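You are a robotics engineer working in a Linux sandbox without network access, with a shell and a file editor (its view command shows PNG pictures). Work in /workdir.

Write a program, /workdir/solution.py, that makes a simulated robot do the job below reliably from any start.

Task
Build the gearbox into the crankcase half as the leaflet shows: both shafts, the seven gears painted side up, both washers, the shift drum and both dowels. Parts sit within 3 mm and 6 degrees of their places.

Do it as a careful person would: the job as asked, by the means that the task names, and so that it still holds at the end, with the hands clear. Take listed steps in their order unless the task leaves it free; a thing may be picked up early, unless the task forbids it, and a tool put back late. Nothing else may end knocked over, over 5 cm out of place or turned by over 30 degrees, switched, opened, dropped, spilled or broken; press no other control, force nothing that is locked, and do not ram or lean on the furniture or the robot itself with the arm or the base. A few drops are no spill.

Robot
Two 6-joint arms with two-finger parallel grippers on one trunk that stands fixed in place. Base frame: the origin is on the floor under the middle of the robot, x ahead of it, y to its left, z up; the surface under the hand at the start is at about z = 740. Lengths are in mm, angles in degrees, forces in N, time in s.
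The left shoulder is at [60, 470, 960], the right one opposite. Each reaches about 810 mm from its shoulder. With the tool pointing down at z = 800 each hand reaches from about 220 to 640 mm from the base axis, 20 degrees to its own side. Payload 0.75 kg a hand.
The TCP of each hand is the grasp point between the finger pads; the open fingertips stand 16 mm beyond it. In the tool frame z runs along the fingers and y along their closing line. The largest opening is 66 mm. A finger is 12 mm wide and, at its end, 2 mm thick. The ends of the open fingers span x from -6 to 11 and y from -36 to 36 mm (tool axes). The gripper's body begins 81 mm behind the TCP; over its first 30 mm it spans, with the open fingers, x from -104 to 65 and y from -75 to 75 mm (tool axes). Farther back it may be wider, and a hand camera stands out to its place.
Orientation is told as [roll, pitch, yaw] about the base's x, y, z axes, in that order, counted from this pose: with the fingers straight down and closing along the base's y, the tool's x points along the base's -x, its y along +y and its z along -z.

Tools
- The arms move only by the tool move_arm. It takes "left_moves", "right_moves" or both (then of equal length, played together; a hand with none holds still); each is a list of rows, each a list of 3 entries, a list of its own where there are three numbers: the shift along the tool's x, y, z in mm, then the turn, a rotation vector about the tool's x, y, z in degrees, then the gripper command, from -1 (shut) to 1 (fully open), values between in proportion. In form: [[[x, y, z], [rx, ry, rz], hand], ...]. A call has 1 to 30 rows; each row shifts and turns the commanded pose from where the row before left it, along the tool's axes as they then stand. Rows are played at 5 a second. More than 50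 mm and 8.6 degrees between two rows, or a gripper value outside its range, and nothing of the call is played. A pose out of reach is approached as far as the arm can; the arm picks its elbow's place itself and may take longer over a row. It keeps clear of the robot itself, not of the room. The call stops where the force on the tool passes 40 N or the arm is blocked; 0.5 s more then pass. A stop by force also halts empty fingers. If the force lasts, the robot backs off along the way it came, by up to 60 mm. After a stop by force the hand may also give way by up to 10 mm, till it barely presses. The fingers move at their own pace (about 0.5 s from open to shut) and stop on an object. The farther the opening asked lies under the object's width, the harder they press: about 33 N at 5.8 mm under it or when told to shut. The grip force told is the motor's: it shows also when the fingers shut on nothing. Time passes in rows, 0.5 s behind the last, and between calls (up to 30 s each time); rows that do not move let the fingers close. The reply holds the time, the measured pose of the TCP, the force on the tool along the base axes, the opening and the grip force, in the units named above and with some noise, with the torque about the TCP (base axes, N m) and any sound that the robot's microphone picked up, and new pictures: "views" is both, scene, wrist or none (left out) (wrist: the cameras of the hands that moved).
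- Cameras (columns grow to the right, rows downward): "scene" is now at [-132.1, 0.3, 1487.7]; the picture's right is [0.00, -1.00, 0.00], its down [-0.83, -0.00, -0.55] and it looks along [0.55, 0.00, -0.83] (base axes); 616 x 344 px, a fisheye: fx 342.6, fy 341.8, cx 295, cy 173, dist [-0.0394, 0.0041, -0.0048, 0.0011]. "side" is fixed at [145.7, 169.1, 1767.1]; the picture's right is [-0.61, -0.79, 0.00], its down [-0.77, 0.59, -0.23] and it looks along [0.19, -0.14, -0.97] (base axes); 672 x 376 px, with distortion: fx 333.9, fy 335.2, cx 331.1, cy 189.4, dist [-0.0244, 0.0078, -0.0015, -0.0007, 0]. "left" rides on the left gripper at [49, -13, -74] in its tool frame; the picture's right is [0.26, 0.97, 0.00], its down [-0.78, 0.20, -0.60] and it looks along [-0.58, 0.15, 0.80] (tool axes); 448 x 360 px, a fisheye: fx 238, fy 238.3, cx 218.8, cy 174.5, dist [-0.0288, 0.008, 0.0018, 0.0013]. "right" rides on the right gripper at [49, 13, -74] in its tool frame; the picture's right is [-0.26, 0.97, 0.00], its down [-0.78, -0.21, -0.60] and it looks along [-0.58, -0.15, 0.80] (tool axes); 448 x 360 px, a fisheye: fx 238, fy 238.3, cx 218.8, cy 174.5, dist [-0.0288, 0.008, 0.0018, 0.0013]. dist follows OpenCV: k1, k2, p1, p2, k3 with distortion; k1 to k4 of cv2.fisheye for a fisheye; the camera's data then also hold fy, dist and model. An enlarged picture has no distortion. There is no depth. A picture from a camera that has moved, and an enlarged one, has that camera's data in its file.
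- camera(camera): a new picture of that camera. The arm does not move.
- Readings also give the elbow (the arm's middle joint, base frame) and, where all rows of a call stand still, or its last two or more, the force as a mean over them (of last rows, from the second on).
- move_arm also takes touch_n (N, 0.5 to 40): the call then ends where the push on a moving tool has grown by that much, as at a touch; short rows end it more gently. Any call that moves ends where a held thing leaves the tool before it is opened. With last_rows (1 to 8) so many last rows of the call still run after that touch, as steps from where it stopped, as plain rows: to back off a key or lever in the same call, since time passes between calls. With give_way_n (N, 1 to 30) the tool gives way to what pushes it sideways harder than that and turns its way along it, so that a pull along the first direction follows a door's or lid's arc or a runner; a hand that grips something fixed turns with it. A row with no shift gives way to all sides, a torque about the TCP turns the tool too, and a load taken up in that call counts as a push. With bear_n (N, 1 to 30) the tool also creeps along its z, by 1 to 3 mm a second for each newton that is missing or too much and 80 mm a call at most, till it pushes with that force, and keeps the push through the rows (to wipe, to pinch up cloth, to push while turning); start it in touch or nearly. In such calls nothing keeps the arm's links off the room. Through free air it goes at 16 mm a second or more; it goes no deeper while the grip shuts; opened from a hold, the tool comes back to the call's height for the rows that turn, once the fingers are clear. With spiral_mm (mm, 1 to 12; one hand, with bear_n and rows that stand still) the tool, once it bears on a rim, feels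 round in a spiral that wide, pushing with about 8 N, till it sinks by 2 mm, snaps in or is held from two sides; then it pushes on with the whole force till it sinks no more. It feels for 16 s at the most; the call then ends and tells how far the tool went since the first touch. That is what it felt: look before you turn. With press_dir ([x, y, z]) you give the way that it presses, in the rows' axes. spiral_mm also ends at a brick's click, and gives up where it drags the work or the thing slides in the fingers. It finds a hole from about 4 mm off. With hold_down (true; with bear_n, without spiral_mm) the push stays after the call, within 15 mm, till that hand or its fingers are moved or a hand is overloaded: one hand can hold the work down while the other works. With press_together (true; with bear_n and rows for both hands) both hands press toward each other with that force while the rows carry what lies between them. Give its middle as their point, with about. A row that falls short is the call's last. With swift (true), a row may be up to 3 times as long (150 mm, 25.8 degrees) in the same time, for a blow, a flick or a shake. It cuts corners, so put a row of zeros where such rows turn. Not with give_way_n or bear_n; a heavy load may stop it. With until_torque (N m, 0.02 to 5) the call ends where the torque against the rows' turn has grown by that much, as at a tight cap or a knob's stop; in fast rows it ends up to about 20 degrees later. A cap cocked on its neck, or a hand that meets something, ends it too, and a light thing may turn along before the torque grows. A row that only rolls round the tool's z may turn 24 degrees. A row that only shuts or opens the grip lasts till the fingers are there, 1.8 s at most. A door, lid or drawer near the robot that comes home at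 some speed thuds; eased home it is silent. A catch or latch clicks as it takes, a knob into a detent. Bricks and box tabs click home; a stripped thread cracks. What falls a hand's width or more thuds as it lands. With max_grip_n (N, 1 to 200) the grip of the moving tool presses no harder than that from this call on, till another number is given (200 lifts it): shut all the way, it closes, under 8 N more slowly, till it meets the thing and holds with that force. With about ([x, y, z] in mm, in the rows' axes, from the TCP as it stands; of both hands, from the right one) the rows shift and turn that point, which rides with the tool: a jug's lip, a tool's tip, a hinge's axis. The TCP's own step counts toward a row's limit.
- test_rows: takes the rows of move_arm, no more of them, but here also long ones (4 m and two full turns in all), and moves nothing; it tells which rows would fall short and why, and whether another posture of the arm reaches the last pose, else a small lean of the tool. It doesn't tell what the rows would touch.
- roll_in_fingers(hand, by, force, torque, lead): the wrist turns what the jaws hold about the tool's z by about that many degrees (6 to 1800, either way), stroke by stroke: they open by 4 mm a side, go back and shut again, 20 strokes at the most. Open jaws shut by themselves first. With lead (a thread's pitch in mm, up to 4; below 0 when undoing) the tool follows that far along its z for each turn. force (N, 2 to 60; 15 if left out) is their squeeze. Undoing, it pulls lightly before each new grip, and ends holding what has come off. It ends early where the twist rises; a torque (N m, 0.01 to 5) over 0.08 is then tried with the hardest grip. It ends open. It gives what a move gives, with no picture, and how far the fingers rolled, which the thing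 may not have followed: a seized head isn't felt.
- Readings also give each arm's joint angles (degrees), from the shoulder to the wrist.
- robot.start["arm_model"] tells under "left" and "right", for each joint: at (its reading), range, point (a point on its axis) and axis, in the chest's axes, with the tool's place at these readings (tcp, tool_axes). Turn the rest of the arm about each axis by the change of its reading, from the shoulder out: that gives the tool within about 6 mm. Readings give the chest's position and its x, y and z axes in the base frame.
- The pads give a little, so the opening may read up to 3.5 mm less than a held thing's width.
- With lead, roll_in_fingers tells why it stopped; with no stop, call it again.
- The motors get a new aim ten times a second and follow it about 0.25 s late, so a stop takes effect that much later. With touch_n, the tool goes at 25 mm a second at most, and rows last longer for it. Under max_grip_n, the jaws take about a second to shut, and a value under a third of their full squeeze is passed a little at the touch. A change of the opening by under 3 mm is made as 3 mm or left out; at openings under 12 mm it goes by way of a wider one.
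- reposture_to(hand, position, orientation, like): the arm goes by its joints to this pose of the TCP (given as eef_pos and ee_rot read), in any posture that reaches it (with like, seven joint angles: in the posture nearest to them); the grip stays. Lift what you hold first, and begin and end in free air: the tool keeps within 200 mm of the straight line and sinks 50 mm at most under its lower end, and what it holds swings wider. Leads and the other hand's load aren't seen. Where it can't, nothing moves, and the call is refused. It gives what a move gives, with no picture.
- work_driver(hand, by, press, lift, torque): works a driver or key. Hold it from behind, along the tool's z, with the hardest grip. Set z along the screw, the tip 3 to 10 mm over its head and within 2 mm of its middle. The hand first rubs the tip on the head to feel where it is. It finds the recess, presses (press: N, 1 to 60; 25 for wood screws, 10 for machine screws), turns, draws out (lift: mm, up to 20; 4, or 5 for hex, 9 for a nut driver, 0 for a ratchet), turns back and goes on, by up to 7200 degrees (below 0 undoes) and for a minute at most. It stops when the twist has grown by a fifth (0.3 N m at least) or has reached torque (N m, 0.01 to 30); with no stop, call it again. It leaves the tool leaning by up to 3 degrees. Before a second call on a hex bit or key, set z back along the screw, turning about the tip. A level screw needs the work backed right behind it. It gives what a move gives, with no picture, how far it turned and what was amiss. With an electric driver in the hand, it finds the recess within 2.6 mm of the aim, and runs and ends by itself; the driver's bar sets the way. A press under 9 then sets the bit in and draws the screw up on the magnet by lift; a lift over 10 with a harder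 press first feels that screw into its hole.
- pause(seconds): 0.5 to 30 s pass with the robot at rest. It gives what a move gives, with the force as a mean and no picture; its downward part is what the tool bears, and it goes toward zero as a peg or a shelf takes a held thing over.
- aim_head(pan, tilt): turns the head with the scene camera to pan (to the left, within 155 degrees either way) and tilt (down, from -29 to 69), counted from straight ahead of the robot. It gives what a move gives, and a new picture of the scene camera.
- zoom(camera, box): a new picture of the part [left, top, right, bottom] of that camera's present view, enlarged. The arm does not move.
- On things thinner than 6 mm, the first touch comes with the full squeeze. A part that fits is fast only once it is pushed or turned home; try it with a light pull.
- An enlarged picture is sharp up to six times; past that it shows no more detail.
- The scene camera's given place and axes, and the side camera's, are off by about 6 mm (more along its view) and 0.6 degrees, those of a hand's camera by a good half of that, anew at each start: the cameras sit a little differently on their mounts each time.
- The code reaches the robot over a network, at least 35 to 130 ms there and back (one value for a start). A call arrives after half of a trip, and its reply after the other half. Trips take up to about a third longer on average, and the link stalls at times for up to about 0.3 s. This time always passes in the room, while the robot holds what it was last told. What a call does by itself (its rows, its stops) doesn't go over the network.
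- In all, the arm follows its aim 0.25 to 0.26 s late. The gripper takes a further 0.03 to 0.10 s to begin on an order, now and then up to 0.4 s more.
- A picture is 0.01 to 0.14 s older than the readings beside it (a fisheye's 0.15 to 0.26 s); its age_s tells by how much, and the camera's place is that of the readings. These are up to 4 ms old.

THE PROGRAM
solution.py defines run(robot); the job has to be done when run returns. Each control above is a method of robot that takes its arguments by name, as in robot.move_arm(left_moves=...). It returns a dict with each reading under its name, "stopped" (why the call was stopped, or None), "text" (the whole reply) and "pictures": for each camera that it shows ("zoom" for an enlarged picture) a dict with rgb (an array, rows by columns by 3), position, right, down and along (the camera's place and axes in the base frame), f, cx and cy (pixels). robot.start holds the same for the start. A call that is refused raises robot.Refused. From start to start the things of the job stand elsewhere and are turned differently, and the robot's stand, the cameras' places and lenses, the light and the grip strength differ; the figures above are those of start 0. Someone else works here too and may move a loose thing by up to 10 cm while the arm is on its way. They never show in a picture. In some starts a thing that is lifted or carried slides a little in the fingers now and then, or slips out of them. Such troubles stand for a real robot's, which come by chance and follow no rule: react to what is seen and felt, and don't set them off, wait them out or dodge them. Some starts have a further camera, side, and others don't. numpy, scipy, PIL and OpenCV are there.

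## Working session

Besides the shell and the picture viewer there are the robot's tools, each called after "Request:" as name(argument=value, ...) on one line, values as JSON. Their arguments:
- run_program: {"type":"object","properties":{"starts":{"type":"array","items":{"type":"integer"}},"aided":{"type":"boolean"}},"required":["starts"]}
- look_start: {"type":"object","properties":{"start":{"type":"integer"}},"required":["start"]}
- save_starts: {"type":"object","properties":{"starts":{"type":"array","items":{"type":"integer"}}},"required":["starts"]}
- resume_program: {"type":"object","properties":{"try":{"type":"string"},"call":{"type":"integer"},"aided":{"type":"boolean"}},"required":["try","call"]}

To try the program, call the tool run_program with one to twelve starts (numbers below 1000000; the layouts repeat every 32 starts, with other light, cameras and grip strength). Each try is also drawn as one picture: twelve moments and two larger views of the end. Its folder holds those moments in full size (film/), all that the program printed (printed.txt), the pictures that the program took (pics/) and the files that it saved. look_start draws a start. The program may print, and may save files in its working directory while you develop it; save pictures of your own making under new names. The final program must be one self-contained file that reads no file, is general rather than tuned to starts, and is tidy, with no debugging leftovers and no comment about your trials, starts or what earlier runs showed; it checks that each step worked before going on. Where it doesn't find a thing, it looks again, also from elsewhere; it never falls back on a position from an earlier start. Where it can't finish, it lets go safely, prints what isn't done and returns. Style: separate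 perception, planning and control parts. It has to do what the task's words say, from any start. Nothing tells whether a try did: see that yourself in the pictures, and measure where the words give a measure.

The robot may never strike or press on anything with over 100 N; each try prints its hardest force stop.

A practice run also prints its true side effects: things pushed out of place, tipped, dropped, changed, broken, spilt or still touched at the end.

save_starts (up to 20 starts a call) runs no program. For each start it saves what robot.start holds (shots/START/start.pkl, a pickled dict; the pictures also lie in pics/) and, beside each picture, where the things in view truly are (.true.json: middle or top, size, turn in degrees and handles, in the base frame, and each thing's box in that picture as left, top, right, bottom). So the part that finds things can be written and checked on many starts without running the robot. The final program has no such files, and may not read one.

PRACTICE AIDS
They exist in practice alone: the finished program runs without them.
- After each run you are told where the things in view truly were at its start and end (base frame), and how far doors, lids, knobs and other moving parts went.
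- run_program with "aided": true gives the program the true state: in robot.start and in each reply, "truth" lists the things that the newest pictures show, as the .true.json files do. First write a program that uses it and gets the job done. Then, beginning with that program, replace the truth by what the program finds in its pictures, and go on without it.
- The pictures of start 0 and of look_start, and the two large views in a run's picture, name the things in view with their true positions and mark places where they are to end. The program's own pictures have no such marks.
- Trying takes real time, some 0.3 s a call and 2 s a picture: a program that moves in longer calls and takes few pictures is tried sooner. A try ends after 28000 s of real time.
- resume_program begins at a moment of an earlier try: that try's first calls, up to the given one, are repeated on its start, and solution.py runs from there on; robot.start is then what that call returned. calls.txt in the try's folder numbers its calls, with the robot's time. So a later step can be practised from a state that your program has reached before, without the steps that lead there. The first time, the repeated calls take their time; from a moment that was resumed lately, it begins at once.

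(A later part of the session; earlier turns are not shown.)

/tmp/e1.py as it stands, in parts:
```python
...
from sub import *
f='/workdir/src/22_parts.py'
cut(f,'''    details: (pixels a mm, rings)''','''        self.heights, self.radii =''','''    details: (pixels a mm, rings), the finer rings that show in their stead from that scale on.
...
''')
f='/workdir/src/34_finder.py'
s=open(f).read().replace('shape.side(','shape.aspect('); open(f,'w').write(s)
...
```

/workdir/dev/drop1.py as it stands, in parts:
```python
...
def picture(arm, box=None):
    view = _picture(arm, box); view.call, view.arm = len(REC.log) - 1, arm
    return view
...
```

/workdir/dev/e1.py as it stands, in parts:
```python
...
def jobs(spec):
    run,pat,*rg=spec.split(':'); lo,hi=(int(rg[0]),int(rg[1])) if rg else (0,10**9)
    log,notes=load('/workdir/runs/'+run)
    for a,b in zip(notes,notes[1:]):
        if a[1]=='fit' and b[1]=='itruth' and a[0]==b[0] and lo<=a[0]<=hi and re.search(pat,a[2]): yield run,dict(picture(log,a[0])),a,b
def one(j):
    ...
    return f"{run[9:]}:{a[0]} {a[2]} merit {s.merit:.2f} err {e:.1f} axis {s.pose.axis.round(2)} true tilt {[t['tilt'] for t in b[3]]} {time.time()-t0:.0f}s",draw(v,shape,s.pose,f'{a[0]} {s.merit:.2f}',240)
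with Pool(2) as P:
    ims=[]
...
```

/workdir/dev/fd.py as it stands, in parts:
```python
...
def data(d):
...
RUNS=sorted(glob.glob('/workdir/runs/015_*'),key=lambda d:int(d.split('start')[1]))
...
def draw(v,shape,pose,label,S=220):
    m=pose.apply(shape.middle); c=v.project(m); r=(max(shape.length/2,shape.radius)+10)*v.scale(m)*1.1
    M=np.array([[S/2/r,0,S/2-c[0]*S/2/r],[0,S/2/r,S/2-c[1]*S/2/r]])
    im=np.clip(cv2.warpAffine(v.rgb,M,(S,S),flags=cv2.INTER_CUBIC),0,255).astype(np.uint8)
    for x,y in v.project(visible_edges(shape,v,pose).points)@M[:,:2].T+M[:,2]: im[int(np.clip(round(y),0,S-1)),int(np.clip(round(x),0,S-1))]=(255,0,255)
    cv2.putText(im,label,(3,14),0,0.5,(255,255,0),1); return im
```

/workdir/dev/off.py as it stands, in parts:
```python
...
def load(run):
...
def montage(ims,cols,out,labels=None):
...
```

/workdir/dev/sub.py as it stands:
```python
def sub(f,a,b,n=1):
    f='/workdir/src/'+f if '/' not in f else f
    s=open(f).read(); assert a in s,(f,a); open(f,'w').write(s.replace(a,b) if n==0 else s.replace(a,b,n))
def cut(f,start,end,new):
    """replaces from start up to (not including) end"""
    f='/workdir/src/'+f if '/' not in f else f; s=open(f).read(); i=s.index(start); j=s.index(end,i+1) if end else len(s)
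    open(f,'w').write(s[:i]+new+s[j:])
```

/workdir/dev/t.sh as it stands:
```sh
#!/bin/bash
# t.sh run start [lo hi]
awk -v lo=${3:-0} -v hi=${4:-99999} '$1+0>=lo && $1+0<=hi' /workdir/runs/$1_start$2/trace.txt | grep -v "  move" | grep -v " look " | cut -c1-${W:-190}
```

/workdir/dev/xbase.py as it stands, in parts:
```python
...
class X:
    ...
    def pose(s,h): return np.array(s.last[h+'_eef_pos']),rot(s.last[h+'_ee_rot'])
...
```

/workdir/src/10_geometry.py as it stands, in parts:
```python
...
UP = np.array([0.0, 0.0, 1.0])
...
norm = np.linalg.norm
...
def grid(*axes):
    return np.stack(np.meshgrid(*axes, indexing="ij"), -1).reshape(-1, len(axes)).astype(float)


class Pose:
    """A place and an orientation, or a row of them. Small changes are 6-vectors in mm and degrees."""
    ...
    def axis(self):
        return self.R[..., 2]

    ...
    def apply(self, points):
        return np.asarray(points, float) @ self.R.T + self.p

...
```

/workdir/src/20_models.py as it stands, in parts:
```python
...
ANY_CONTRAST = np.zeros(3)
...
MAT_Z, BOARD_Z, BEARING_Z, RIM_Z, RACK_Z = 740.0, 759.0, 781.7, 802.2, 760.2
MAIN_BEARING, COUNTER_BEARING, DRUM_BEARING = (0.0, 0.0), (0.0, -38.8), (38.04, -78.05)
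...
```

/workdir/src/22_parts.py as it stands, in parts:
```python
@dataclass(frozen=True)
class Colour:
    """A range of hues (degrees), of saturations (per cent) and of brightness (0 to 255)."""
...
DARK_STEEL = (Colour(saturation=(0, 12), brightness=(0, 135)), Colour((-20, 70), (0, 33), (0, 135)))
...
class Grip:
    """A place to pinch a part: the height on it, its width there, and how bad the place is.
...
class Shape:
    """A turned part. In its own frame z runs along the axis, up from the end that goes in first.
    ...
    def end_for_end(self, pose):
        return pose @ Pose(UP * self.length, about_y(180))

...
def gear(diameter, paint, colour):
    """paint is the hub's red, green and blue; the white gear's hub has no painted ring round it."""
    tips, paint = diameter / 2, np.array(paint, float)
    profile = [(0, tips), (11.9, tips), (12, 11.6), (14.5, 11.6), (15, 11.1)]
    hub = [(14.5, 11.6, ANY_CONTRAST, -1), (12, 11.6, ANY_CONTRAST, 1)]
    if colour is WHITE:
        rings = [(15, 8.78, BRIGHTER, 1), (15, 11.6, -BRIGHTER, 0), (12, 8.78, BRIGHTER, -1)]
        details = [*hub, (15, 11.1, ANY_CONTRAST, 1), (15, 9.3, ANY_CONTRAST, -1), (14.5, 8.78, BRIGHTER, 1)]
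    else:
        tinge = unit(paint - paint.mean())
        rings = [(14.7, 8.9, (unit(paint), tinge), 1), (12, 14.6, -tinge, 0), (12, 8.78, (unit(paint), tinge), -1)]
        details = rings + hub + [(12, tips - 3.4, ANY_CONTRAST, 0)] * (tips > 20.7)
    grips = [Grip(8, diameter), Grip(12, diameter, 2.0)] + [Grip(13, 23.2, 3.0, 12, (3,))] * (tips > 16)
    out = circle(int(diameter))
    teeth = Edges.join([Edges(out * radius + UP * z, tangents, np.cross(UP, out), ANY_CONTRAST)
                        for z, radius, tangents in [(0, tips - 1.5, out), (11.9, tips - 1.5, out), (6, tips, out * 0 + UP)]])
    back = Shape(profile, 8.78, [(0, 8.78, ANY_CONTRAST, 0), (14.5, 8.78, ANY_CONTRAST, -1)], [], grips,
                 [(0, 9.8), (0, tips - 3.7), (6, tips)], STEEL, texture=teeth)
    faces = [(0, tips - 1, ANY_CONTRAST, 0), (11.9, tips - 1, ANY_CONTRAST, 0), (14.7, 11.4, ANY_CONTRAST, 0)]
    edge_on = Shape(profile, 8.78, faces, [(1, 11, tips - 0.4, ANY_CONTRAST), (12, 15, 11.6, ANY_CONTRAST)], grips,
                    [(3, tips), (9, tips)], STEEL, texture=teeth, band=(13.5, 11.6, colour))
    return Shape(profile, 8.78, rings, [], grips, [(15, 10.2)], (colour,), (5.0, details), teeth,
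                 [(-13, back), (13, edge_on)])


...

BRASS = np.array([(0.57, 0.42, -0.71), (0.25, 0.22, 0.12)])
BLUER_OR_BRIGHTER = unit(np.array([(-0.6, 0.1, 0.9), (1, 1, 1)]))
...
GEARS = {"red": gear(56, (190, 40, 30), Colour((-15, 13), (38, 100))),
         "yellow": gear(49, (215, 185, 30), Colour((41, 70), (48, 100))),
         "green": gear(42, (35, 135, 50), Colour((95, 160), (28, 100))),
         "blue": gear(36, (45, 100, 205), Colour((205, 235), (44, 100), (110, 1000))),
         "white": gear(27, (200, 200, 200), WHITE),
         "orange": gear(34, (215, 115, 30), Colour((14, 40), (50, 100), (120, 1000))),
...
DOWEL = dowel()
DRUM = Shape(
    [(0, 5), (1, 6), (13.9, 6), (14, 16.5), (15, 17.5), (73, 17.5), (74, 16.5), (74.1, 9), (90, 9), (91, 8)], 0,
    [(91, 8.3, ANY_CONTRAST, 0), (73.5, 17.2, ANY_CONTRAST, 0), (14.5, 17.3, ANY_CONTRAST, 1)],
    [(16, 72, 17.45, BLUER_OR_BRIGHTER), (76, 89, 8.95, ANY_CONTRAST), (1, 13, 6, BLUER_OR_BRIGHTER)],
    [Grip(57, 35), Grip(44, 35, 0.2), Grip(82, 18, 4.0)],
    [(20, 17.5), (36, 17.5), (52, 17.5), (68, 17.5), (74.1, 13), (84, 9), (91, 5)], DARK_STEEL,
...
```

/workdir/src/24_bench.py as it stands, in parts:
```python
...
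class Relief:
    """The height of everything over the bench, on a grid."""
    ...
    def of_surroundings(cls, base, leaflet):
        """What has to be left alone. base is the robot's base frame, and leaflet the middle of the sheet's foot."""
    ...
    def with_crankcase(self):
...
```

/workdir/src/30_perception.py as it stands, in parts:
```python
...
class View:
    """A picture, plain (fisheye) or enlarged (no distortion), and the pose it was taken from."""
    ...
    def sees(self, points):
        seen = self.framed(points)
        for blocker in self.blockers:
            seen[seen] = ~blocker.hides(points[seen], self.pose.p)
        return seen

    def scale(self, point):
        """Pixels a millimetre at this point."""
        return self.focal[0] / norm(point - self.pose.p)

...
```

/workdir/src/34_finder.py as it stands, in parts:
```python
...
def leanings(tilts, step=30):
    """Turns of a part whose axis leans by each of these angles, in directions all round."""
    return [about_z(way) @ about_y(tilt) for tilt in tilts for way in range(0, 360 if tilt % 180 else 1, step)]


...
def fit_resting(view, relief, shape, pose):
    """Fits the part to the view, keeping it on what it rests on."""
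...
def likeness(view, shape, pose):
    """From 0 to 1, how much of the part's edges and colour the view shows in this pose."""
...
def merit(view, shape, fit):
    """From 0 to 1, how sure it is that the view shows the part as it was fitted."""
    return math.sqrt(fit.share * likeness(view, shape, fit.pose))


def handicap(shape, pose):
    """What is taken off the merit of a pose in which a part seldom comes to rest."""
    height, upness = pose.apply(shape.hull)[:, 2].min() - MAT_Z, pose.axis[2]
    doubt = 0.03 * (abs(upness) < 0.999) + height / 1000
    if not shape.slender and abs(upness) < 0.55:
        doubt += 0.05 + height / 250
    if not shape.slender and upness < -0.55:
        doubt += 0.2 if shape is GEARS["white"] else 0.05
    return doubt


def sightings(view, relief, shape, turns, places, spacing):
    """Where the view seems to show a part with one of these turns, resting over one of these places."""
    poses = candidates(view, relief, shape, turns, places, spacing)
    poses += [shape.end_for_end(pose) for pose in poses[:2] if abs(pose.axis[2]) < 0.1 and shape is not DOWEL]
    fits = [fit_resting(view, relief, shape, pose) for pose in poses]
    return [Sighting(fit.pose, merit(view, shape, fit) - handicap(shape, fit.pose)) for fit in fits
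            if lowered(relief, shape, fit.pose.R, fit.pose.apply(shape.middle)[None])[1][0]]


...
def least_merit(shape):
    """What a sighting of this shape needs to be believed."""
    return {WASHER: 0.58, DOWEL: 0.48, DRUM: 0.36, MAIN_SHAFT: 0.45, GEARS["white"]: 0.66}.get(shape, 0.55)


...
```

```bash
cd /workdir && python3 - <<'E'
exec(open('dev/sub.py').read())
sub('22_parts.py','''                 [(-13, back), (13, edge_on)])''','''                 aspects=[(-13, back), (13, edge_on)])''')
E
OMP_NUM_THREADS=1 timeout 570 python3 dev/e1.py 022_start25:gear 022_start14:"gear|dowel|drum" | cut -c1-130
```

```text
25:490 yellow gear merit 0.70 err 1.5 axis [ 0. -0. -1.] true tilt [180] 2s
25:618 green gear merit 0.58 err 1.4 axis [ 0.41  0.05 -0.91] true tilt [155] 2s
25:624 green gear merit 0.37 err 91.8 axis [ 0.24  0.03 -0.97] true tilt [155] 1s
25:630 green gear merit 0.60 err 1.3 axis [ 0.44  0.03 -0.9 ] true tilt [155] 1s
25:636 green gear merit 0.36 err 92.7 axis [ 0.17  0.08 -0.98] true tilt [155] 2s
25:648 green gear merit 0.29 err 317.9 axis [-0.46  0.24 -0.86] true tilt [155] 2s
25:651 green gear merit 0.22 err 179.8 axis [-0.62  0.03 -0.79] true tilt [155] 1s
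25:657 green gear merit 0.45 err 251.8 axis [-0.31 -0.54 -0.78] true tilt [155] 2s
25:733 green gear merit 0.36 err 2.5 axis [-0.52  0.85  0.02] true tilt [90] 2s
25:745 green gear merit 0.36 err 0.4 axis [-0.51  0.86 -0.  ] true tilt [90] 2s
25:757 green gear merit 0.31 err 263.0 axis [-0.71 -0.03 -0.7 ] true tilt [90] 2s
25:760 green gear merit 0.24 err 304.0 axis [-0.87  0.11 -0.49] true tilt [90] 0s
25:763 green gear merit 0.27 err 294.2 axis [ 0.42 -0.7  -0.58] true tilt [90] 1s
25:793 green gear merit 0.37 err 1.0 axis [-0.52  0.85  0.03] true tilt [90] 2s
25:857 green gear merit 0.37 err 273.1 axis [-0.74  0.01 -0.67] true tilt [90] 2s
25:860 green gear merit 0.23 err 275.8 axis [-0.66  0.05 -0.75] true tilt [90] 1s
25:897 green gear merit 0.38 err 202.4 axis [ 0.12  0.16 -0.98] true tilt [90] 2s
25:909 green gear merit 0.36 err 419.8 axis [ 0.98 -0.05 -0.17] true tilt [90] 2s
25:945 green gear merit 0.27 err 421.2 axis [ 1.   -0.05  0.  ] true tilt [90] 2s
25:967 green gear merit 0.41 err 272.3 axis [-0.72  0.04 -0.7 ] true tilt [90] 1s
25:970 green gear merit 0.19 err 304.4 axis [-0.56  0.02 -0.83] true tilt [90] 1s
25:976 green gear merit 0.44 err 390.9 axis [ 0.99 -0.12 -0.01] true tilt [90] 2s
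25:999 green gear merit 0.45 err 0.8 axis [-0.5   0.87 -0.  ] true tilt [90] 1s
25:1008 green gear merit 0.37 err 203.0 axis [ 0.14  0.11 -0.98] true tilt [90] 1s
25:1061 green gear merit 0.27 err 273.8 axis [-0.42 -0.42 -0.8 ] true tilt [90] 1s
25:1067 green gear merit 0.40 err 389.9 axis [-0.27 -0.39 -0.88] true tilt [90] 1s
25:1100 green gear merit 0.38 err 256.3 axis [-0.23 -0.51 -0.83] true tilt [90] 1s
25:1106 green gear merit 0.35 err 202.6 axis [ 0.21 -0.01 -0.98] true tilt [90] 1s
25:1158 green gear merit 0.44 err 343.4 axis [ 0.  0. -1.] true tilt [90] 1s
25:1161 blue gear merit 0.82 err 1.0 axis [0.01 0.01 1.  ] true tilt [0] 2s
25:1250 white gear merit 0.56 err 9.0 axis [ 0.81 -0.32 -0.49] true tilt [180] 1s
25:1259 green gear merit 0.46 err 379.9 axis [ 0. -0. -1.] true tilt [90] 1s
25:1262 white gear merit 0.55 err 8.7 axis [ 0.76 -0.4  -0.51] true tilt [180] 2s
25:1277 green gear merit 0.21 err 261.7 axis [-0.45  0.35 -0.82] true tilt [90] 1s
25:1280 green gear merit 0.22 err 307.3 axis [-0.74  0.12 -0.66] true tilt [90] 1s
25:1283 green gear merit 0.46 err 378.6 axis [ 0.  0. -1.] true tilt [90] 1s
25:1287 green gear merit 0.45 err 404.8 axis [-0.52  0.85  0.  ] true tilt [90] 2s
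25:1324 green gear merit 0.36 err 202.5 axis [ 0.15  0.12 -0.98] true tilt [90] 1s
25:1359 green gear merit 0.46 err 379.5 axis [ 0. -0. -1.] true tilt [90] 1s
25:1362 white gear merit 0.58 err 1.0 axis [ 0. -0. -1.] true tilt [180] 1s
25:1368 green gear merit 0.46 err 379.7 axis [ 0. -0. -1.] true tilt [90] 1s
25:1371 white gear merit 0.53 err 8.5 axis [ 0.82 -0.26 -0.52] true tilt [180] 1s
25:1389 green gear merit 0.22 err 279.1 axis [-0.49 -0.32 -0.81] true tilt [90] 1s
25:1392 green gear merit 0.23 err 299.8 axis [-0.78  0.08 -0.62] true tilt [90] 0s
25:1419 green gear merit 0.31 err 271.8 axis [-0.79 -0.16 -0.6 ] true tilt [90] 1s
25:1428 green gear merit 0.37 err 219.0 axis [-0.5  -0.41 -0.76] true tilt [90] 1s
25:1431 green gear merit 0.38 err 202.5 axis [ 0.17  0.17 -0.97] true tilt [90] 1s
25:1434 green gear merit 0.44 err 0.8 axis [-0.5   0.87 -0.  ] true tilt [90] 1s
25:1437 white gear merit 0.25 err 296.0 axis [ 0.19  0.15 -0.97] true tilt [180] 1s
25:1451 white gear merit 0.09 err 330.5 axis [ 0.22 -0.58 -0.79] true tilt [180] 2s
25:1623 purple gear merit 0.11 err 71.0 axis [0. 0. 1.] true tilt [52] 0s
25:1629 purple gear merit 0.47 err 0.8 axis [ 0.79 -0.05  0.61] true tilt [52] 2s
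25:1635 purple gear merit 0.48 err 0.7 axis [ 0.75 -0.07  0.66] true tilt [52] 2s
25:1638 purple gear merit 0.36 err 139.7 axis [ 0.14  0.19 -0.97] true tilt [52] 1s
25:1644 purple gear merit 0.34 err 140.1 axis [ 0.13  0.17 -0.98] true tilt [52] 1s
25:1659 purple gear merit 0.36 err 16.8 axis [ 0.79 -0.24  0.56] true tilt [52] 2s
25:1665 purple gear merit 0.32 err 402.3 axis [-0.43 -0.43 -0.8 ] true tilt [52] 1s
25:1710 purple gear merit 0.34 err 244.9 axis [ 0.93  0.03 -0.36] true tilt [52] 1s
25:1725 purple gear merit 0.45 err 59.1 axis [-0.22  0.64 -0.74] true tilt [52] 1s
25:1736 purple gear merit 0.52 err 0.8 axis [ 0.77 -0.05  0.64] true tilt [52] 3s
25:1743 purple gear merit 0.56 err 1.6 axis [ 0.77 -0.04  0.63] true tilt [52] 3s
25:1761 purple gear merit 0.30 err 18.3 axis [ 0.21  0.17 -0.96] true tilt [52] 1s
25:1764 purple gear merit 0.27 err 400.3 axis [-0.36 -0.75 -0.56] true tilt [52] 1s
25:1790 purple gear merit 0.38 err 34.3 axis [-0.74  0.15 -0.65] true tilt [52] 1s
25:1796 purple gear merit 0.40 err 1.6 axis [ 0.79 -0.08  0.6 ] true tilt [52] 3s
25:1802 purple gear merit 0.60 err 1.3 axis [ 0.77 -0.05  0.64] true tilt [52] 3s
25:1817 purple gear merit 0.28 err 3.5 axis [ 0.65 -0.04  0.76] true tilt [52] 2s
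25:1820 purple gear merit 0.39 err 390.6 axis [-0.74  0.05 -0.67] true tilt [52] 1s
14:250 red gear merit 0.70 err 1.0 axis [ 0. -0.  1.] true tilt [0] 3s
14:403 blue gear merit 0.84 err 0.9 axis [0.   0.02 1.  ] true tilt [0] 3s
14:423 blue gear merit 0.77 err 1.9 axis [-0.  0.  1.] true tilt [0] 0s
14:492 white gear merit 0.56 err 0.8 axis [ 0.  0. -1.] true tilt [180] 1s
14:498 white gear merit 0.22 err 137.3 axis [-0.55  0.72 -0.42] true tilt [180] 1s
14:516 white gear merit 0.55 err 1.7 axis [ 0.01  0.   -1.  ] true tilt [180] 1s
14:736 purple gear merit 0.71 err 1.4 axis [ 0. -0. -1.] true tilt [180] 1s
14:984 shift drum merit 0.39 err 11.5 axis [ 0.72  0.56 -0.41] true tilt [90] 3s
14:1092 left dowel merit 0.59 err 1.3 axis [ 0.59  0.8  -0.  ] true tilt [0, 90] 1s
```

```bash
cd /workdir && python3 - <<'E'
exec(open('dev/sub.py').read())
cut('34_finder.py','def handicap(','def sightings(','''def handicap(shape, pose):
    """What is taken off the merit of a pose in which a part seldom comes to rest, or is easily seen amiss.

    A bearing looks like a gear's back, and the white gear's back looks like its front."""
    height, upness = pose.apply(shape.hull)[:, 2].min() - MAT_Z, pose.axis[2]
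    doubt = 0.03 * (abs(upness) < 0.999) + height / 1000
    if not shape.slender and abs(upness) < 0.55:
        doubt += height / 250
    if not shape.slender and upness < -0.2:
        on_bearing = norm(pose.p[:2] - [MAIN_BEARING, COUNTER_BEARING, DRUM_BEARING], axis=1).min() < 7
        doubt += 0.2 if shape is GEARS["white"] or on_bearing else 0.05
    return doubt


''')
E
cat > dev/e2.py <<'E'
s=open('/workdir/dev/e1.py').read(); exec(s[:s.index('with Pool')])
def trace(*a): print(*a)
_c=candidates
def candidates(v,r,shape,turns,pl,sp):
    o=_c(v,r,shape,turns,pl,sp)
    for p in o:
        f=fit_resting(v,r,shape,p); print('cand',p.apply(shape.middle).round(),p.axis.round(2),'->',f.pose.apply(shape.middle).round(1),f.pose.axis.round(2),f.matched,f.expected,round(likeness(v,shape,f.pose),2)); IM.append(draw(v,shape,f.pose,'',300))
    return o
IM=[]
for j in jobs(sys.argv[1]): print(one(j)[0])
montage(IM[:12],4,'e1.png')
E
OMP_NUM_THREADS=1 timeout 570 python3 dev/e2.py 022_start14:drum | cut -c1-130
```

```text
cand [-120.  161.  786.] [0. 0. 1.] -> [-120.2  160.9  785.5] [0. 0. 1.] 31 269 0.05
cand [-126.  161.  786.] [0. 0. 1.] -> [-125.6  161.1  785.5] [ 0. -0.  1.] 32 267 0.04
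cand [-117.  173.  758.] [-0.87 -0.5   0.  ] -> [-117.3  171.8  758. ] [-0.86 -0.5  -0.02] 70 160 0.41
cand [-114.  173.  758.] [0.87 0.5  0.  ] -> [-115.   173.7  758.2] [0.88 0.48 0.02] 79 180 0.4
cand [-120.  170.  758.] [0.87 0.5  0.  ] -> [-115.   173.7  758.2] [0.88 0.48 0.02] 79 180 0.4
cand [-111.  167.  758.] [-0.5   0.87  0.  ] -> [-111.8  164.4  757.6] [-0.44  0.9  -0.  ] 19 182 0.03
cand [-123.  167.  785.] [ 0.05 -0.3   0.95] -> [-122.6  169.1  784.6] [ 0.04 -0.33  0.94] 38 215 0.21
cand [-123.  161.  785.] [ 0.05 -0.3   0.95] -> [-120.5  159.5  785.5] [ 0.01 -0.21  0.98] 40 221 0.19
cand [-114.  164.  785.] [-0.15 -0.27  0.95] -> [-118.3  158.5  785.6] [-0.05 -0.19  0.98] 43 216 0.21
cand [-108.  173.  770.] [-0.66 -0.56  0.5 ] -> [-109.9  172.5  772.4] [-0.61 -0.52  0.6 ] 34 156 0.28
cand [-117.  167.  770.] [-0.66 -0.56  0.5 ] -> [-115.4  168.1  770.5] [-0.65 -0.56  0.5 ] 44 174 0.25
cand [-129.  164.  765.] [0.91 0.33 0.26] -> [-123.7  168.9  757.6] [ 0.89  0.46 -0.01] 46 181 0.26
cand [-129.  176.  778.] [ 0.32 -0.56  0.77] -> [-132.5  172.3  780.5] [ 0.36 -0.43  0.83] 42 270 0.09
cand [-114.  170.  770.] [ 0.66  0.56 -0.5 ] -> [-110.6  172.6  767.1] [ 0.72  0.56 -0.41] 40 136 0.65
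cand [-114.  170.  764.] [ 0.74  0.62 -0.26] -> [-118.5  170.3  757.7] [0.84 0.54 0.01] 44 179 0.29
cand [-108.  173.  770.] [ 0.66  0.56 -0.5 ] -> [-110.6  172.6  767.1] [ 0.72  0.56 -0.41] 40 136 0.65
cand [-114.  173.  764.] [-0.91 -0.33 -0.26] -> [-115.9  173.2  757.6] [-0.89 -0.46 -0.  ] 34 162 0.21
cand [-105.  164.  770.] [-0.43  0.75 -0.5 ] -> [-99.7 160.6 769.1] [-0.47  0.74 -0.48] 26 174 0.06
    sighting 0.39 [-143.36  146.99  785.58] [ 0.72  0.56 -0.41]
14:984 shift drum merit 0.39 err 11.5 axis [ 0.72  0.56 -0.41] true tilt [90] 6s
```

View /workdir/view/e1.png

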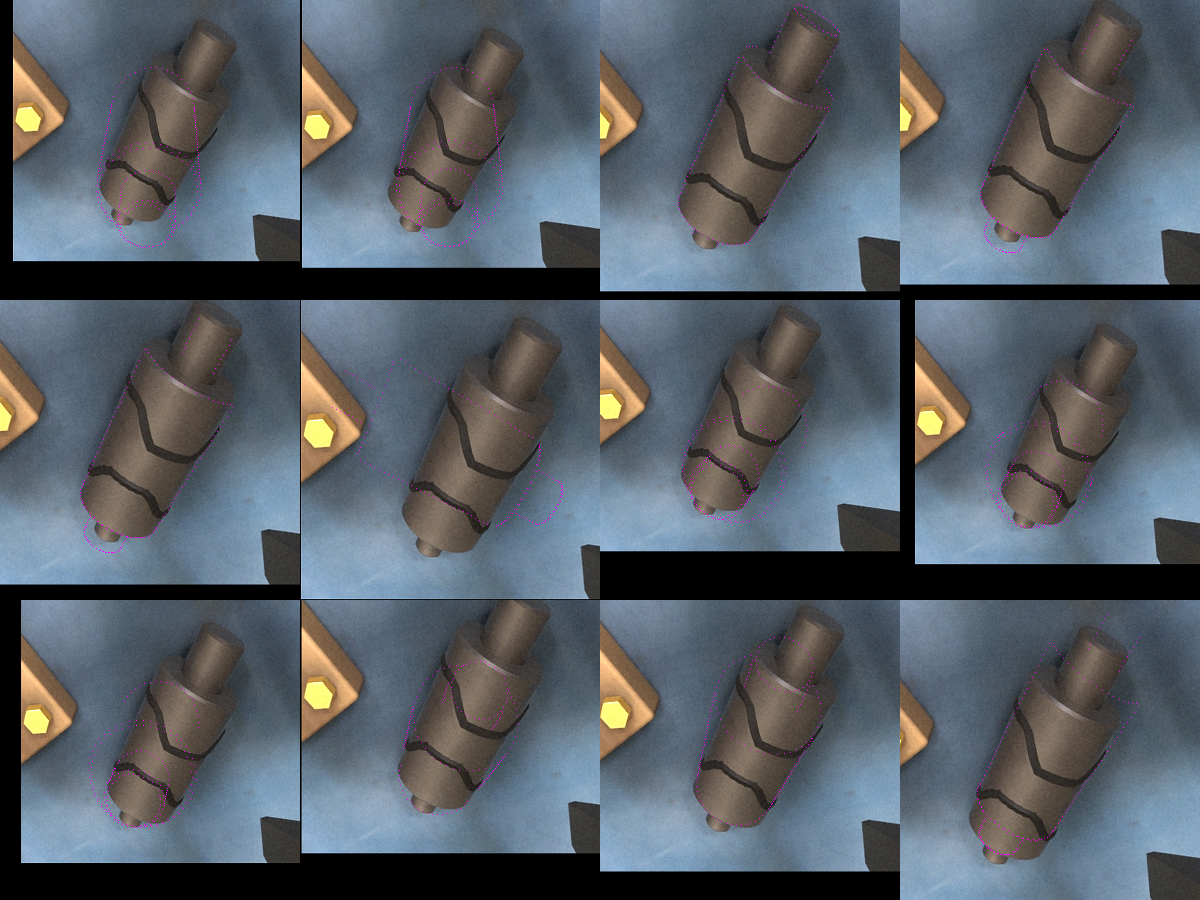

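```bash
cd /workdir && cat > dev/e3.py <<'E'
"""lying drum views: right way against reversed"""
exec(open('/workdir/dev/fd.py').read())
def cases():
    for d in RUNS:
        n=int(d.split('start')[1])
        if n not in (4,12,25): continue
        D=data(d); t=[t for t in D['truth'] if t['name']=='shift drum'][0]
        ax={4:(0,-1,0),12:None,25:None}[n]
        for v in D['tiles']+D['hands']+D['drums']:
            if v.sees(t['b'][None]+UP*15+grid([-35,35],[-35,35],[0])).all(): yield f'{n}',v,D['bench'],t['b']
    for run in ('022_start14','022_start25','022_start4'):
        log,notes=load('/workdir/runs/'+run)
        O=[n for n in notes if n[1]=='itruth'][0][4]; bench=Relief.of_surroundings(Pose(-O),None).with_crankcase(); k=0
        for a in notes:
            if a[1]=='fit' and a[2]=='shift drum' and 'tool' not in a[7] and abs(a[6][2,2])<0.1 and k<4:
                k+=1; v=View(picture(log,a[0]),Pose(a[3],a[4]),1,[bench]); v=View(picture(log,a[0]),Pose(a[3],a[4]),a[7].get('balance',1),[bench])
                yield f'{run[9:]}:{a[0]}',v,bench,Pose(a[5],a[6]).apply(DRUM.middle)
ims=[]
for name,v,bench,mid in cases():
    pl=mid+grid(range(-6,7,3),range(-6,7,3),[0])
    cs=candidates(v,bench,DRUM,leanings([90],15),pl,3)
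    if not cs: print(name,'none'); continue
    fs=[fit_resting(v,bench,DRUM,p) for c in cs[:2] for p in (c,DRUM.end_for_end(c))]
    f=max(fs,key=lambda f:merit(v,DRUM,f)); g=max([h for h in fs if h.pose.axis@f.pose.axis<0],key=lambda f:merit(v,DRUM,f))
    print(name,'scale',round(v.scale(mid),1),f.pose.axis.round(2),(f.pose.apply(DRUM.middle)-mid).round(1),f.matched,f.expected,'merit',round(merit(v,DRUM,f),2),'reversed',g.matched,g.expected,round(merit(v,DRUM,g),2))
    S=380; im=draw(v,DRUM,f.pose,name,S); ims.append(im)
montage(ims[:15],5,'e1.png')
E
OMP_NUM_THREADS=1 timeout 570 python3 dev/e3.py
```

```text
4 scale 1.8 [ 0.02 -1.   -0.01] [-0.5  0.2  1.3] 74 147 merit 0.43 reversed 36 160 0.2
4 scale 2.0 [ 0.02 -1.   -0.02] [-0.7  0.2  1.3] 73 145 merit 0.42 reversed 60 162 0.27
4 scale 3.2 [ 0. -1.  0.] [0.  0.1 0.9] 128 183 merit 0.66 reversed 75 205 0.24
4 scale 3.0 [ 0.   -1.    0.01] [ 0.3 -0.4  1. ] 117 184 merit 0.61 reversed 23 142 0.11
4 scale 2.8 [ 0.   -1.    0.03] [-1.5 -0.7  1.3] 74 152 merit 0.49 reversed 61 184 0.35
12 scale 2.1 [ 0.99 -0.12  0.02] [-1.2 -0.5  1.1] 59 131 merit 0.44 reversed 51 121 0.36
12 scale 0.5 [-0.99 -0.17 -0.  ] [-1.2  3.8  0.5] 46 104 merit 0.42 reversed 57 106 0.42
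12 scale 0.6 [ 0.99 -0.13 -0.  ] [-1.2 -0.8  0.5] 94 145 merit 0.6 reversed 97 178 0.51
12 scale 3.5 [ 0.99 -0.12  0.02] [-1.7 -0.2  1.1] 71 159 merit 0.44 reversed 63 217 0.26
12 scale 3.0 [ 0.99 -0.12 -0.  ] [-0.4 -0.8  0.6] 91 181 merit 0.42 reversed 37 173 0.18
12 scale 3.0 [ 0.99 -0.13  0.02] [-0.9  0.5  1.1] 69 169 merit 0.38 reversed 19 176 0.13
25 scale 2.2 [-0.94 -0.35 -0.  ] [-0.1 -0.   0.5] 97 184 merit 0.5 reversed 62 153 0.34
25 scale 0.6 [ 0.92  0.39 -0.  ] [3.2 2.2 0.5] 95 177 merit 0.51 reversed 68 141 0.4
25 scale 1.0 [-0.94 -0.35 -0.  ] [ 0.1 -0.4  0.6] 91 140 merit 0.61 reversed 64 142 0.39
25 scale 1.1 [-0.94 -0.35 -0.  ] [-0.1  0.1  0.6] 89 140 merit 0.6 reversed 60 142 0.37
25 scale 3.2 [-0.05 -1.    0.  ] [7.6 4.  0.5] 39 183 merit 0.19 reversed 32 175 0.15
25 scale 3.1 [-0.05 -1.   -0.01] [7.1 3.4 0.7] 45 182 merit 0.19 reversed 16 210 0.05
25 scale 2.9 [-0.94 -0.35 -0.01] [-0.9 -0.2  0.9] 86 161 merit 0.54 reversed 85 181 0.44
14:984 scale 3.1 [-0.86 -0.5  -0.02] [ 0.2  0.2 -0.4] 74 161 merit 0.46 reversed 75 180 0.4
14:990 scale 4.0 [-0.86 -0.5  -0.  ] [ 0.   0.  -0.2] 150 207 merit 0.68 reversed 84 157 0.51
14:1015 scale 4.4 [-1.  0. -0.] [ 0.7 -0.1 -0.6] 182 259 merit 0.59 reversed 58 132 0.45
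25:1953 scale 4.3 [-0.93 -0.36  0.  ] [ 0.3  0.1 -0.5] 150 242 merit 0.56 reversed 78 153 0.52
4:3111 scale 3.6 [ 0. -1. -0.] [0.1 0.2 0.4] 141 180 merit 0.69 reversed 79 193 0.33
4:3142 scale 3.0 [0.51 0.86 0.03] [ 0.   0.  -0.1] 127 181 merit 0.72 reversed 78 164 0.41
4:3157 scale 4.1 [ 0.51  0.86 -0.  ] [-0.  -0.1 -0.5] 140 204 merit 0.61 reversed 96 155 0.53
4:3183 scale 4.4 [-0.86 -0.5   0.  ] [ 0.8  0.4 -0.7] 158 265 merit 0.5 reversed 66 129 0.5
```

View /workdir/view/e1.png

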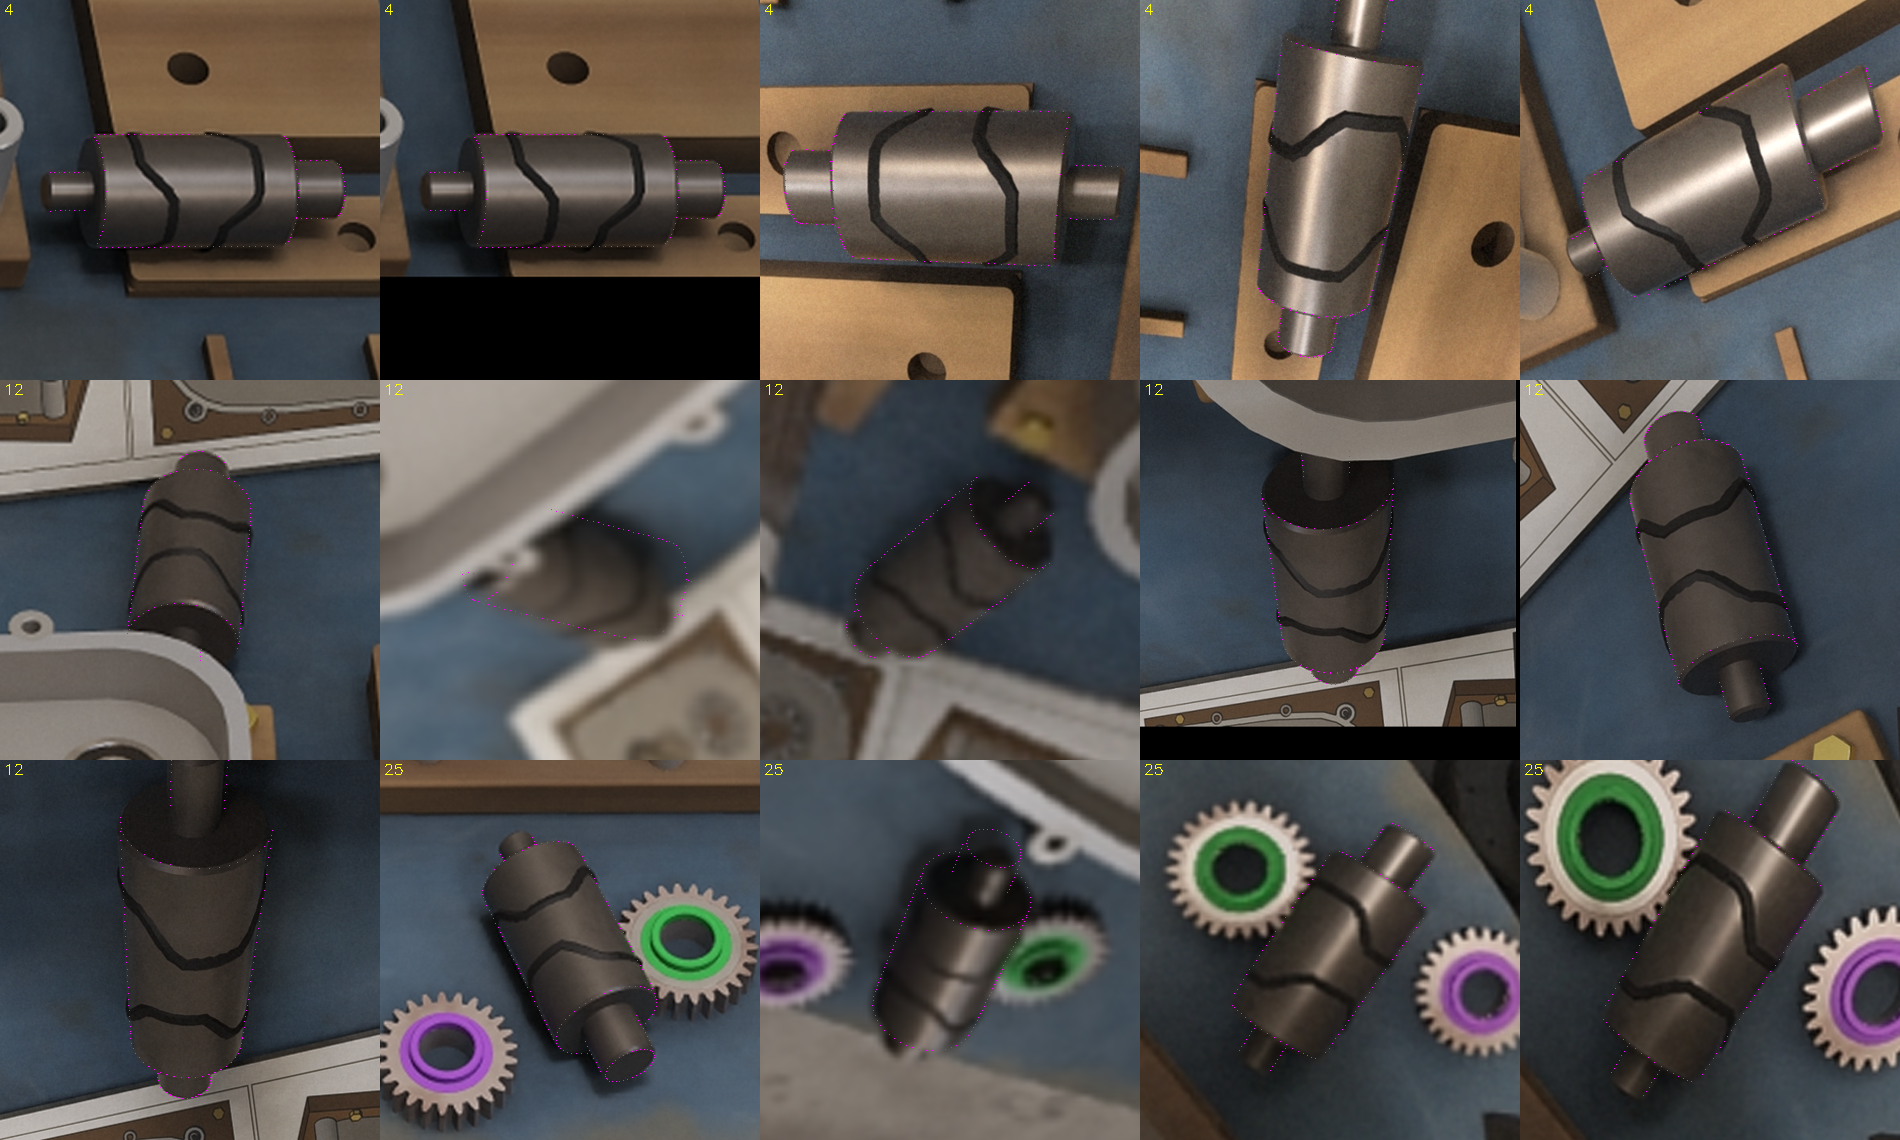

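```bash
cd /workdir && python3 - <<'E'
exec(open('dev/sub.py').read())
cut('22_parts.py','DRUM = Shape(','@dataclass\nclass Seat','''DRUM = drum()


''')
sub('22_parts.py','''BRASS = np.array(''','''def drum():
    """From the side its two unequal spigots count double, for they tell one end from the other."""
    profile = [(0, 5), (1, 6), (13.9, 6), (14, 16.5), (15, 17.5), (73, 17.5), (74, 16.5), (74.1, 9), (90, 9), (91, 8)]
    rings = [(91, 8.3, ANY_CONTRAST, 0), (73.5, 17.2, ANY_CONTRAST, 0), (14.5, 17.3, ANY_CONTRAST, 1)]
    details = [(91, 7.95, ANY_CONTRAST, 0), (90, 8.95, ANY_CONTRAST, 0), (74, 16.45, ANY_CONTRAST, 0),
               (73, 17.45, ANY_CONTRAST, 0), (74.1, 9, ANY_CONTRAST, 1), (15, 17.45, BLUER_OR_BRIGHTER, 1)]
    flanks = [(16, 72, 17.45, BLUER_OR_BRIGHTER), (76, 89, 8.95, ANY_CONTRAST), (1, 13, 6, BLUER_OR_BRIGHTER)]
    grips = [Grip(57, 35), Grip(44, 35, 0.2), Grip(82, 18, 4.0)]
    marks = [(20, 17.5), (36, 17.5), (52, 17.5), (68, 17.5), (74.1, 13), (84, 9), (91, 5)]
    ends = [(z, radius, ANY_CONTRAST, 1) for z, radius in [(0.5, 5.6), (14.5, 17.2), (73.5, 17.2), (90.5, 8.6)]]
    side = Shape(profile, 0, ends, flanks + flanks[1:], grips, marks + [(6, 6), (79, 9)], DARK_STEEL)
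    return Shape(profile, 0, rings, flanks, grips, marks, DARK_STEEL, (2.8, details), aspects=[(25, side)])


BRASS = np.array(''')
E
OMP_NUM_THREADS=1 timeout 570 python3 dev/e3.py
```

```text
4 scale 1.8 [ 0.01 -1.   -0.01] [-0.4 -0.   1.2] 96 190 merit 0.44 reversed 40 181 0.21
4 scale 2.0 [ 0.01 -1.   -0.01] [-0.6  0.   1.2] 94 190 merit 0.43 reversed 42 181 0.21
4 scale 3.2 [ 0.   -1.   -0.01] [-0.  -0.1  1.2] 116 185 merit 0.59 reversed 68 181 0.28
4 scale 3.0 [ 0.01 -1.   -0.01] [ 0.2 -0.7  1. ] 105 181 merit 0.56 reversed 48 180 0.17
4 scale 2.8 [-0.   -1.    0.01] [-0.7 -0.4  1. ] 77 180 merit 0.46 reversed 56 186 0.33
12 scale 2.1 [ 0.99 -0.12  0.02] [-1.2 -0.5  1.1] 63 140 merit 0.41 reversed 32 148 0.24
12 scale 0.5 [-0.99 -0.17 -0.  ] [-1.2  3.8  0.5] 46 104 merit 0.42 reversed 59 110 0.39
12 scale 0.6 [ 0.99 -0.13  0.  ] [-1.1 -0.8  0.5] 113 184 merit 0.55 reversed 97 178 0.51
12 scale 3.5 [ 0.99 -0.12  0.01] [-1.1 -0.2  0.9] 62 163 merit 0.37 reversed 63 217 0.26
12 scale 3.0 [ 0.99 -0.12  0.01] [-1.  -0.8  0.7] 80 181 merit 0.38 reversed 47 168 0.23
12 scale 3.0 [ 0.99 -0.13  0.01] [-0.4  0.4  0.8] 61 170 merit 0.31 reversed 20 176 0.13
25 scale 2.2 [-0.94 -0.35 -0.  ] [-0.1 -0.   0.5] 97 184 merit 0.5 reversed 45 193 0.28
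25 scale 0.6 [ 0.92  0.39 -0.  ] [3.2 2.2 0.5] 95 177 merit 0.51 reversed 84 176 0.4
25 scale 1.0 [-0.94 -0.35 -0.  ] [-0.  -0.4  0.5] 116 182 merit 0.59 reversed 61 186 0.29
25 scale 1.1 [-0.94 -0.35  0.  ] [-0.3  0.   0.6] 113 182 merit 0.59 reversed 56 186 0.3
25 scale 3.2 [-0.93 -0.36 -0.01] [0.  0.4 0.7] 97 174 merit 0.42 reversed 38 184 0.18
25 scale 3.1 [-0.93 -0.36 -0.01] [ 0.  -0.3  0.7] 103 183 merit 0.4 reversed 32 182 0.15
25 scale 2.9 [-0.93 -0.36  0.01] [-0.3  0.   0.9] 116 174 merit 0.66 reversed 44 181 0.27
14:984 scale 3.1 [-0.87 -0.5  -0.02] [-0.   0.1 -0.3] 105 173 merit 0.58 reversed 69 181 0.33
14:990 scale 4.0 [-0.86 -0.5  -0.  ] [ 0.4  0.2 -0.3] 133 172 merit 0.71 reversed 71 169 0.41
14:1015 scale 4.4 [-1.  0. -0.] [ 0.7 -0.1 -0.6] 182 259 merit 0.59 reversed 52 160 0.37
25:1953 scale 4.3 [-0.93 -0.36  0.  ] [ 0.3  0.1 -0.5] 150 241 merit 0.56 reversed 79 171 0.45
4:3111 scale 3.6 [ 0.   -1.   -0.01] [ 0.1 -0.1  0.7] 127 178 merit 0.62 reversed 53 169 0.29
4:3142 scale 3.0 [0.51 0.86 0.02] [ 0.2  0.3 -0.4] 139 182 merit 0.72 reversed 76 174 0.35
4:3157 scale 4.1 [0.51 0.86 0.01] [-0.2 -0.3 -0.2] 136 172 merit 0.74 reversed 77 168 0.41
4:3183 scale 4.4 [-0.86 -0.5   0.  ] [ 0.8  0.4 -0.7] 158 265 merit 0.5 reversed 65 157 0.42
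```

```bash
cd /workdir && sed -i 's/DRUM: 0.36,/DRUM: 0.35,/' src/34_finder.py && W=175 dev/t.sh 022 4 | grep "white\|orange" | grep -v "sighting\|at part\|gripped\|replanned\|over mouth\|entered\| down " | sed 's/np.float64//; s/array//' | cut -c1-175 | head -30; W=175 dev/t.sh 022 4 3100 3330 | grep -v "sighting\|TRUE" | sed 's/np.float64//; s/array//' | cut -c1-165 | head -40
```

```text
  14 found white gear [-122.9    39.52  740.05] [ 0. -0.  1.]
  14 found orange gear [-180.36  255.81  740.03] [ 0. -0.  1.]
1966 TUMBLE white gear 90 ((4.5), ([-152. , -130. ,  753.5]))
1969 measure white gear 69 78 69 103 0.66 [-123.12   39.45  740.62] [-0.  0.  1.] moved [-0.22 -0.06  0.57]
1969   TRUE white gear [([-123.0, 39.2, 748.0], 0)]
1987 TUMBLE white gear 180 ((7.4), ([-152. , -130. ,  747.5]))
1991 measure white gear 36 57 40 57 0.68 [-146.58 -135.33  755.35] [-0.5   0.87 -0.  ] moved [1.67 1.16 1.85]
1991   TRUE white gear [([-150.0, -127.8, 754.0], 90)]
2022 inspected white gear [-154.69 -127.38  753.89] 0.52 [-151.38 -123.89  753.75] [ 0.33  0.78 -0.53]
2022   TRUE white gear [([-153.0, -128.8, 747.0], 180)]
2100 TROUBLE white gear there is no way to take it
2100 RESULT white gear tumble False
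2100   END white gear [([-153.0, -128.8, 747.0], 180)]
2100 plan orange gear left 1.2 1.2 lean 32 32 8 0.0 
2106 measure orange gear 69 84 89 127 0.75 [-180.8   255.62  739.8 ] [ 0. -0.  1.] moved [-0.44 -0.19 -0.23]
2106   TRUE orange gear [([-180.0, 256.2, 748.0], 0)]
2116 held orange gear 71 111 shift [-0.13  0.41 -0.74] turn [-0.14 -0.33  0.09] w 33.0
2138 seated orange gear 61 80 0.52 [ 1.11 -0.26 66.59] [ 0. -0.  1.]
2138 plan orange gear right 0.3 0.3 lean 7 7 8 0.0 
2144 measure orange gear 62 64 88 107 0.65 [  0.98  -0.32 865.59] [-0.  0.  1.] moved [-0.13 -0.06 -0.3 ]
2144   TRUE orange gear [([1.0, -0.8, 873.0], 0)]
2161 held orange gear 92 127 shift [ 0.4  -0.    0.19] turn [ 0.05 -0.73 -0.01] w 33.0
2178 seated orange gear 47 50 0.27 [ 0.6   0.71 67.28] [0.   0.01 1.  ]
2178 plan orange gear right 0.3 0.3 lean 7 7 8 0.0 
2181 measure orange gear 67 67 89 106 0.63 [  1.05   1.03 865.88] [0. 0. 1.] moved [ 0.45  0.32 -0.7 ]
2181   TRUE orange gear [([1.0, 1.2, 873.0], 0)]
2197 held orange gear 86 127 shift [0.5  0.02 0.58] turn [ 0.1  -1.18 -0.01] w 32.8
2217 seated orange gear 44 46 0.27 [ 0.36  0.44 67.64] [0.   0.01 1.  ]
2217 plan orange gear right 0.3 0.3 lean 7 7 8 0.0 
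2220 measure orange gear 67 68 92 110 0.64 [  0.69   1.18 866.22] [0. 0. 1.] moved [ 0.33  0.74 -0.72]
3105 inspected countershaft's washer [ 178.82 -373.94  801.67] 0.13 [ 166.68 -382.01  801.75] [ 0.82 -0.03  0.57]
3105 comb [ 187.12 -110.    768.64] 422 84
3108 TROUBLE countershaft's washer it is nowhere to be seen
3108 RESULT countershaft's washer None False
3108   END countershaft's washer [([-144.0, -75.8, 741.0], 0), ([6.0, -39.8, 843.0], 9)]
3108 TROUBLE main shaft's washer there is no way to take it
3108 RESULT main shaft's washer ('hover',) False
3108   END main shaft's washer [([-144.0, -75.8, 741.0], 0), ([6.0, -39.8, 843.0], 9)]
3108 TUMBLE shift drum 90 ((0.3), ([-152. ,   35. ,  757.5]))
3111 measure shift drum 87 142 139 180 0.58 [ -69.   -134.12  767.29] [ 0. -1.  0.] moved [ 1.42 -1.14 -1.92]
3116 at part 0.1 [ 0.54  0.86 -0.14] [-0.9 -0.3  4.2]
3117 gripped 34.2 [0.32 1.09 0.16] [-0.3 -0.5  6.6]
3119 replanned 0.1 [ 0.52  0.9  -0.16  0.2  -0.11  0.  ]
3130 comb [-133.      0.    758.99] 398 225
3136 inspected yellow gear [-154.4    29.92  765.  ] 0.4 [-156.09   30.23  765.37] [0.5  0.85 0.16]
3139 inspected yellow gear [-36.05  47.98 804.19] 0.3 [-30.2   50.13 801.9 ] [-0.53 -0.08 -0.84]
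3142 inspected shift drum [-151.48   36.26  758.01] 0.7 [-151.37   35.51  758.51] [0.51 0.86 0.03]
3142 comb [-167.29    5.95  752.  ] 56 42
3145 comb [-143.32   41.29  754.58] 32 31
3148 comb [-144.     40.    754.67] 30 30
3151 plan shift drum left 0.1 0.1 lean 2 0 57 0.0 ('via', ([-90.6 , 207.75, 757.5 ]))
3157 measure shift drum 98 152 140 204 0.57 [-174.21   -3.76  758.05] [ 0.51  0.86 -0.  ] moved [ 0.34 -0.14  1.06]
3162 at part -0.0 [ 0.12 -0.8   0.03] [-7.2 14.9  2.1]
3163 gripped 34.2 [-0.08 -0.6   0.03] [-5.2 11.1  2.7]
3165 replanned 0.1 [-0.46 -0.26 -0.04 -0.08  0.14 -0.  ]
3176 plan shift drum right 2.0 2.3 lean 42 48 57 0.0 
3183 measure shift drum 79 159 160 262 0.55 [-88.65 208.86 758.21] [-0.86 -0.5   0.  ] moved [1.94 1.11 0.71]
3191 at part -0.4 [ 0.85 -0.93  0.44] [ -2.9 -13.1   4.1]
3192 gripped 34.2 [ 0.63 -1.33 -0.06] [ -2.2 -10.    3.9]
3196 held shift drum 164 193 shift [2.09 0.48 3.12] turn [-0.17  2.75 -0.19] w 34.2
3196 replanned 2.2 [ 0.21 -0.75  0.99 -2.45 -1.12  0.01]
3206 over mouth [-0.96 -0.47 -3.16]
3209 entered 4.4 [ -1.17   0.03 -12.44] [ 1.3 -0.1  3.8]
3210 felt [ 43.99 -87.16 843.05] ['time_s: 9531.4', 'the right tool went since the first touch: [-0.1, 1.3, -0.3]']
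3212 anchored [ 44.01 -87.27 843.05]
3212 TROUBLE holding it does not find its way in
3216 held shift drum 167 201 shift [-1.29 -0.12 -1.43] turn [ 0.1  -1.89  0.12] w 34.2
3216 replanned 2.3 [ 0.03 -0.17 -0.41  1.72  0.81 -0.01]
3225 over mouth [-0.3  -0.16 -2.16]
3229 entered 4.1 [ -1.41   0.32 -12.12] [-0.3  1.6  5.7]
```

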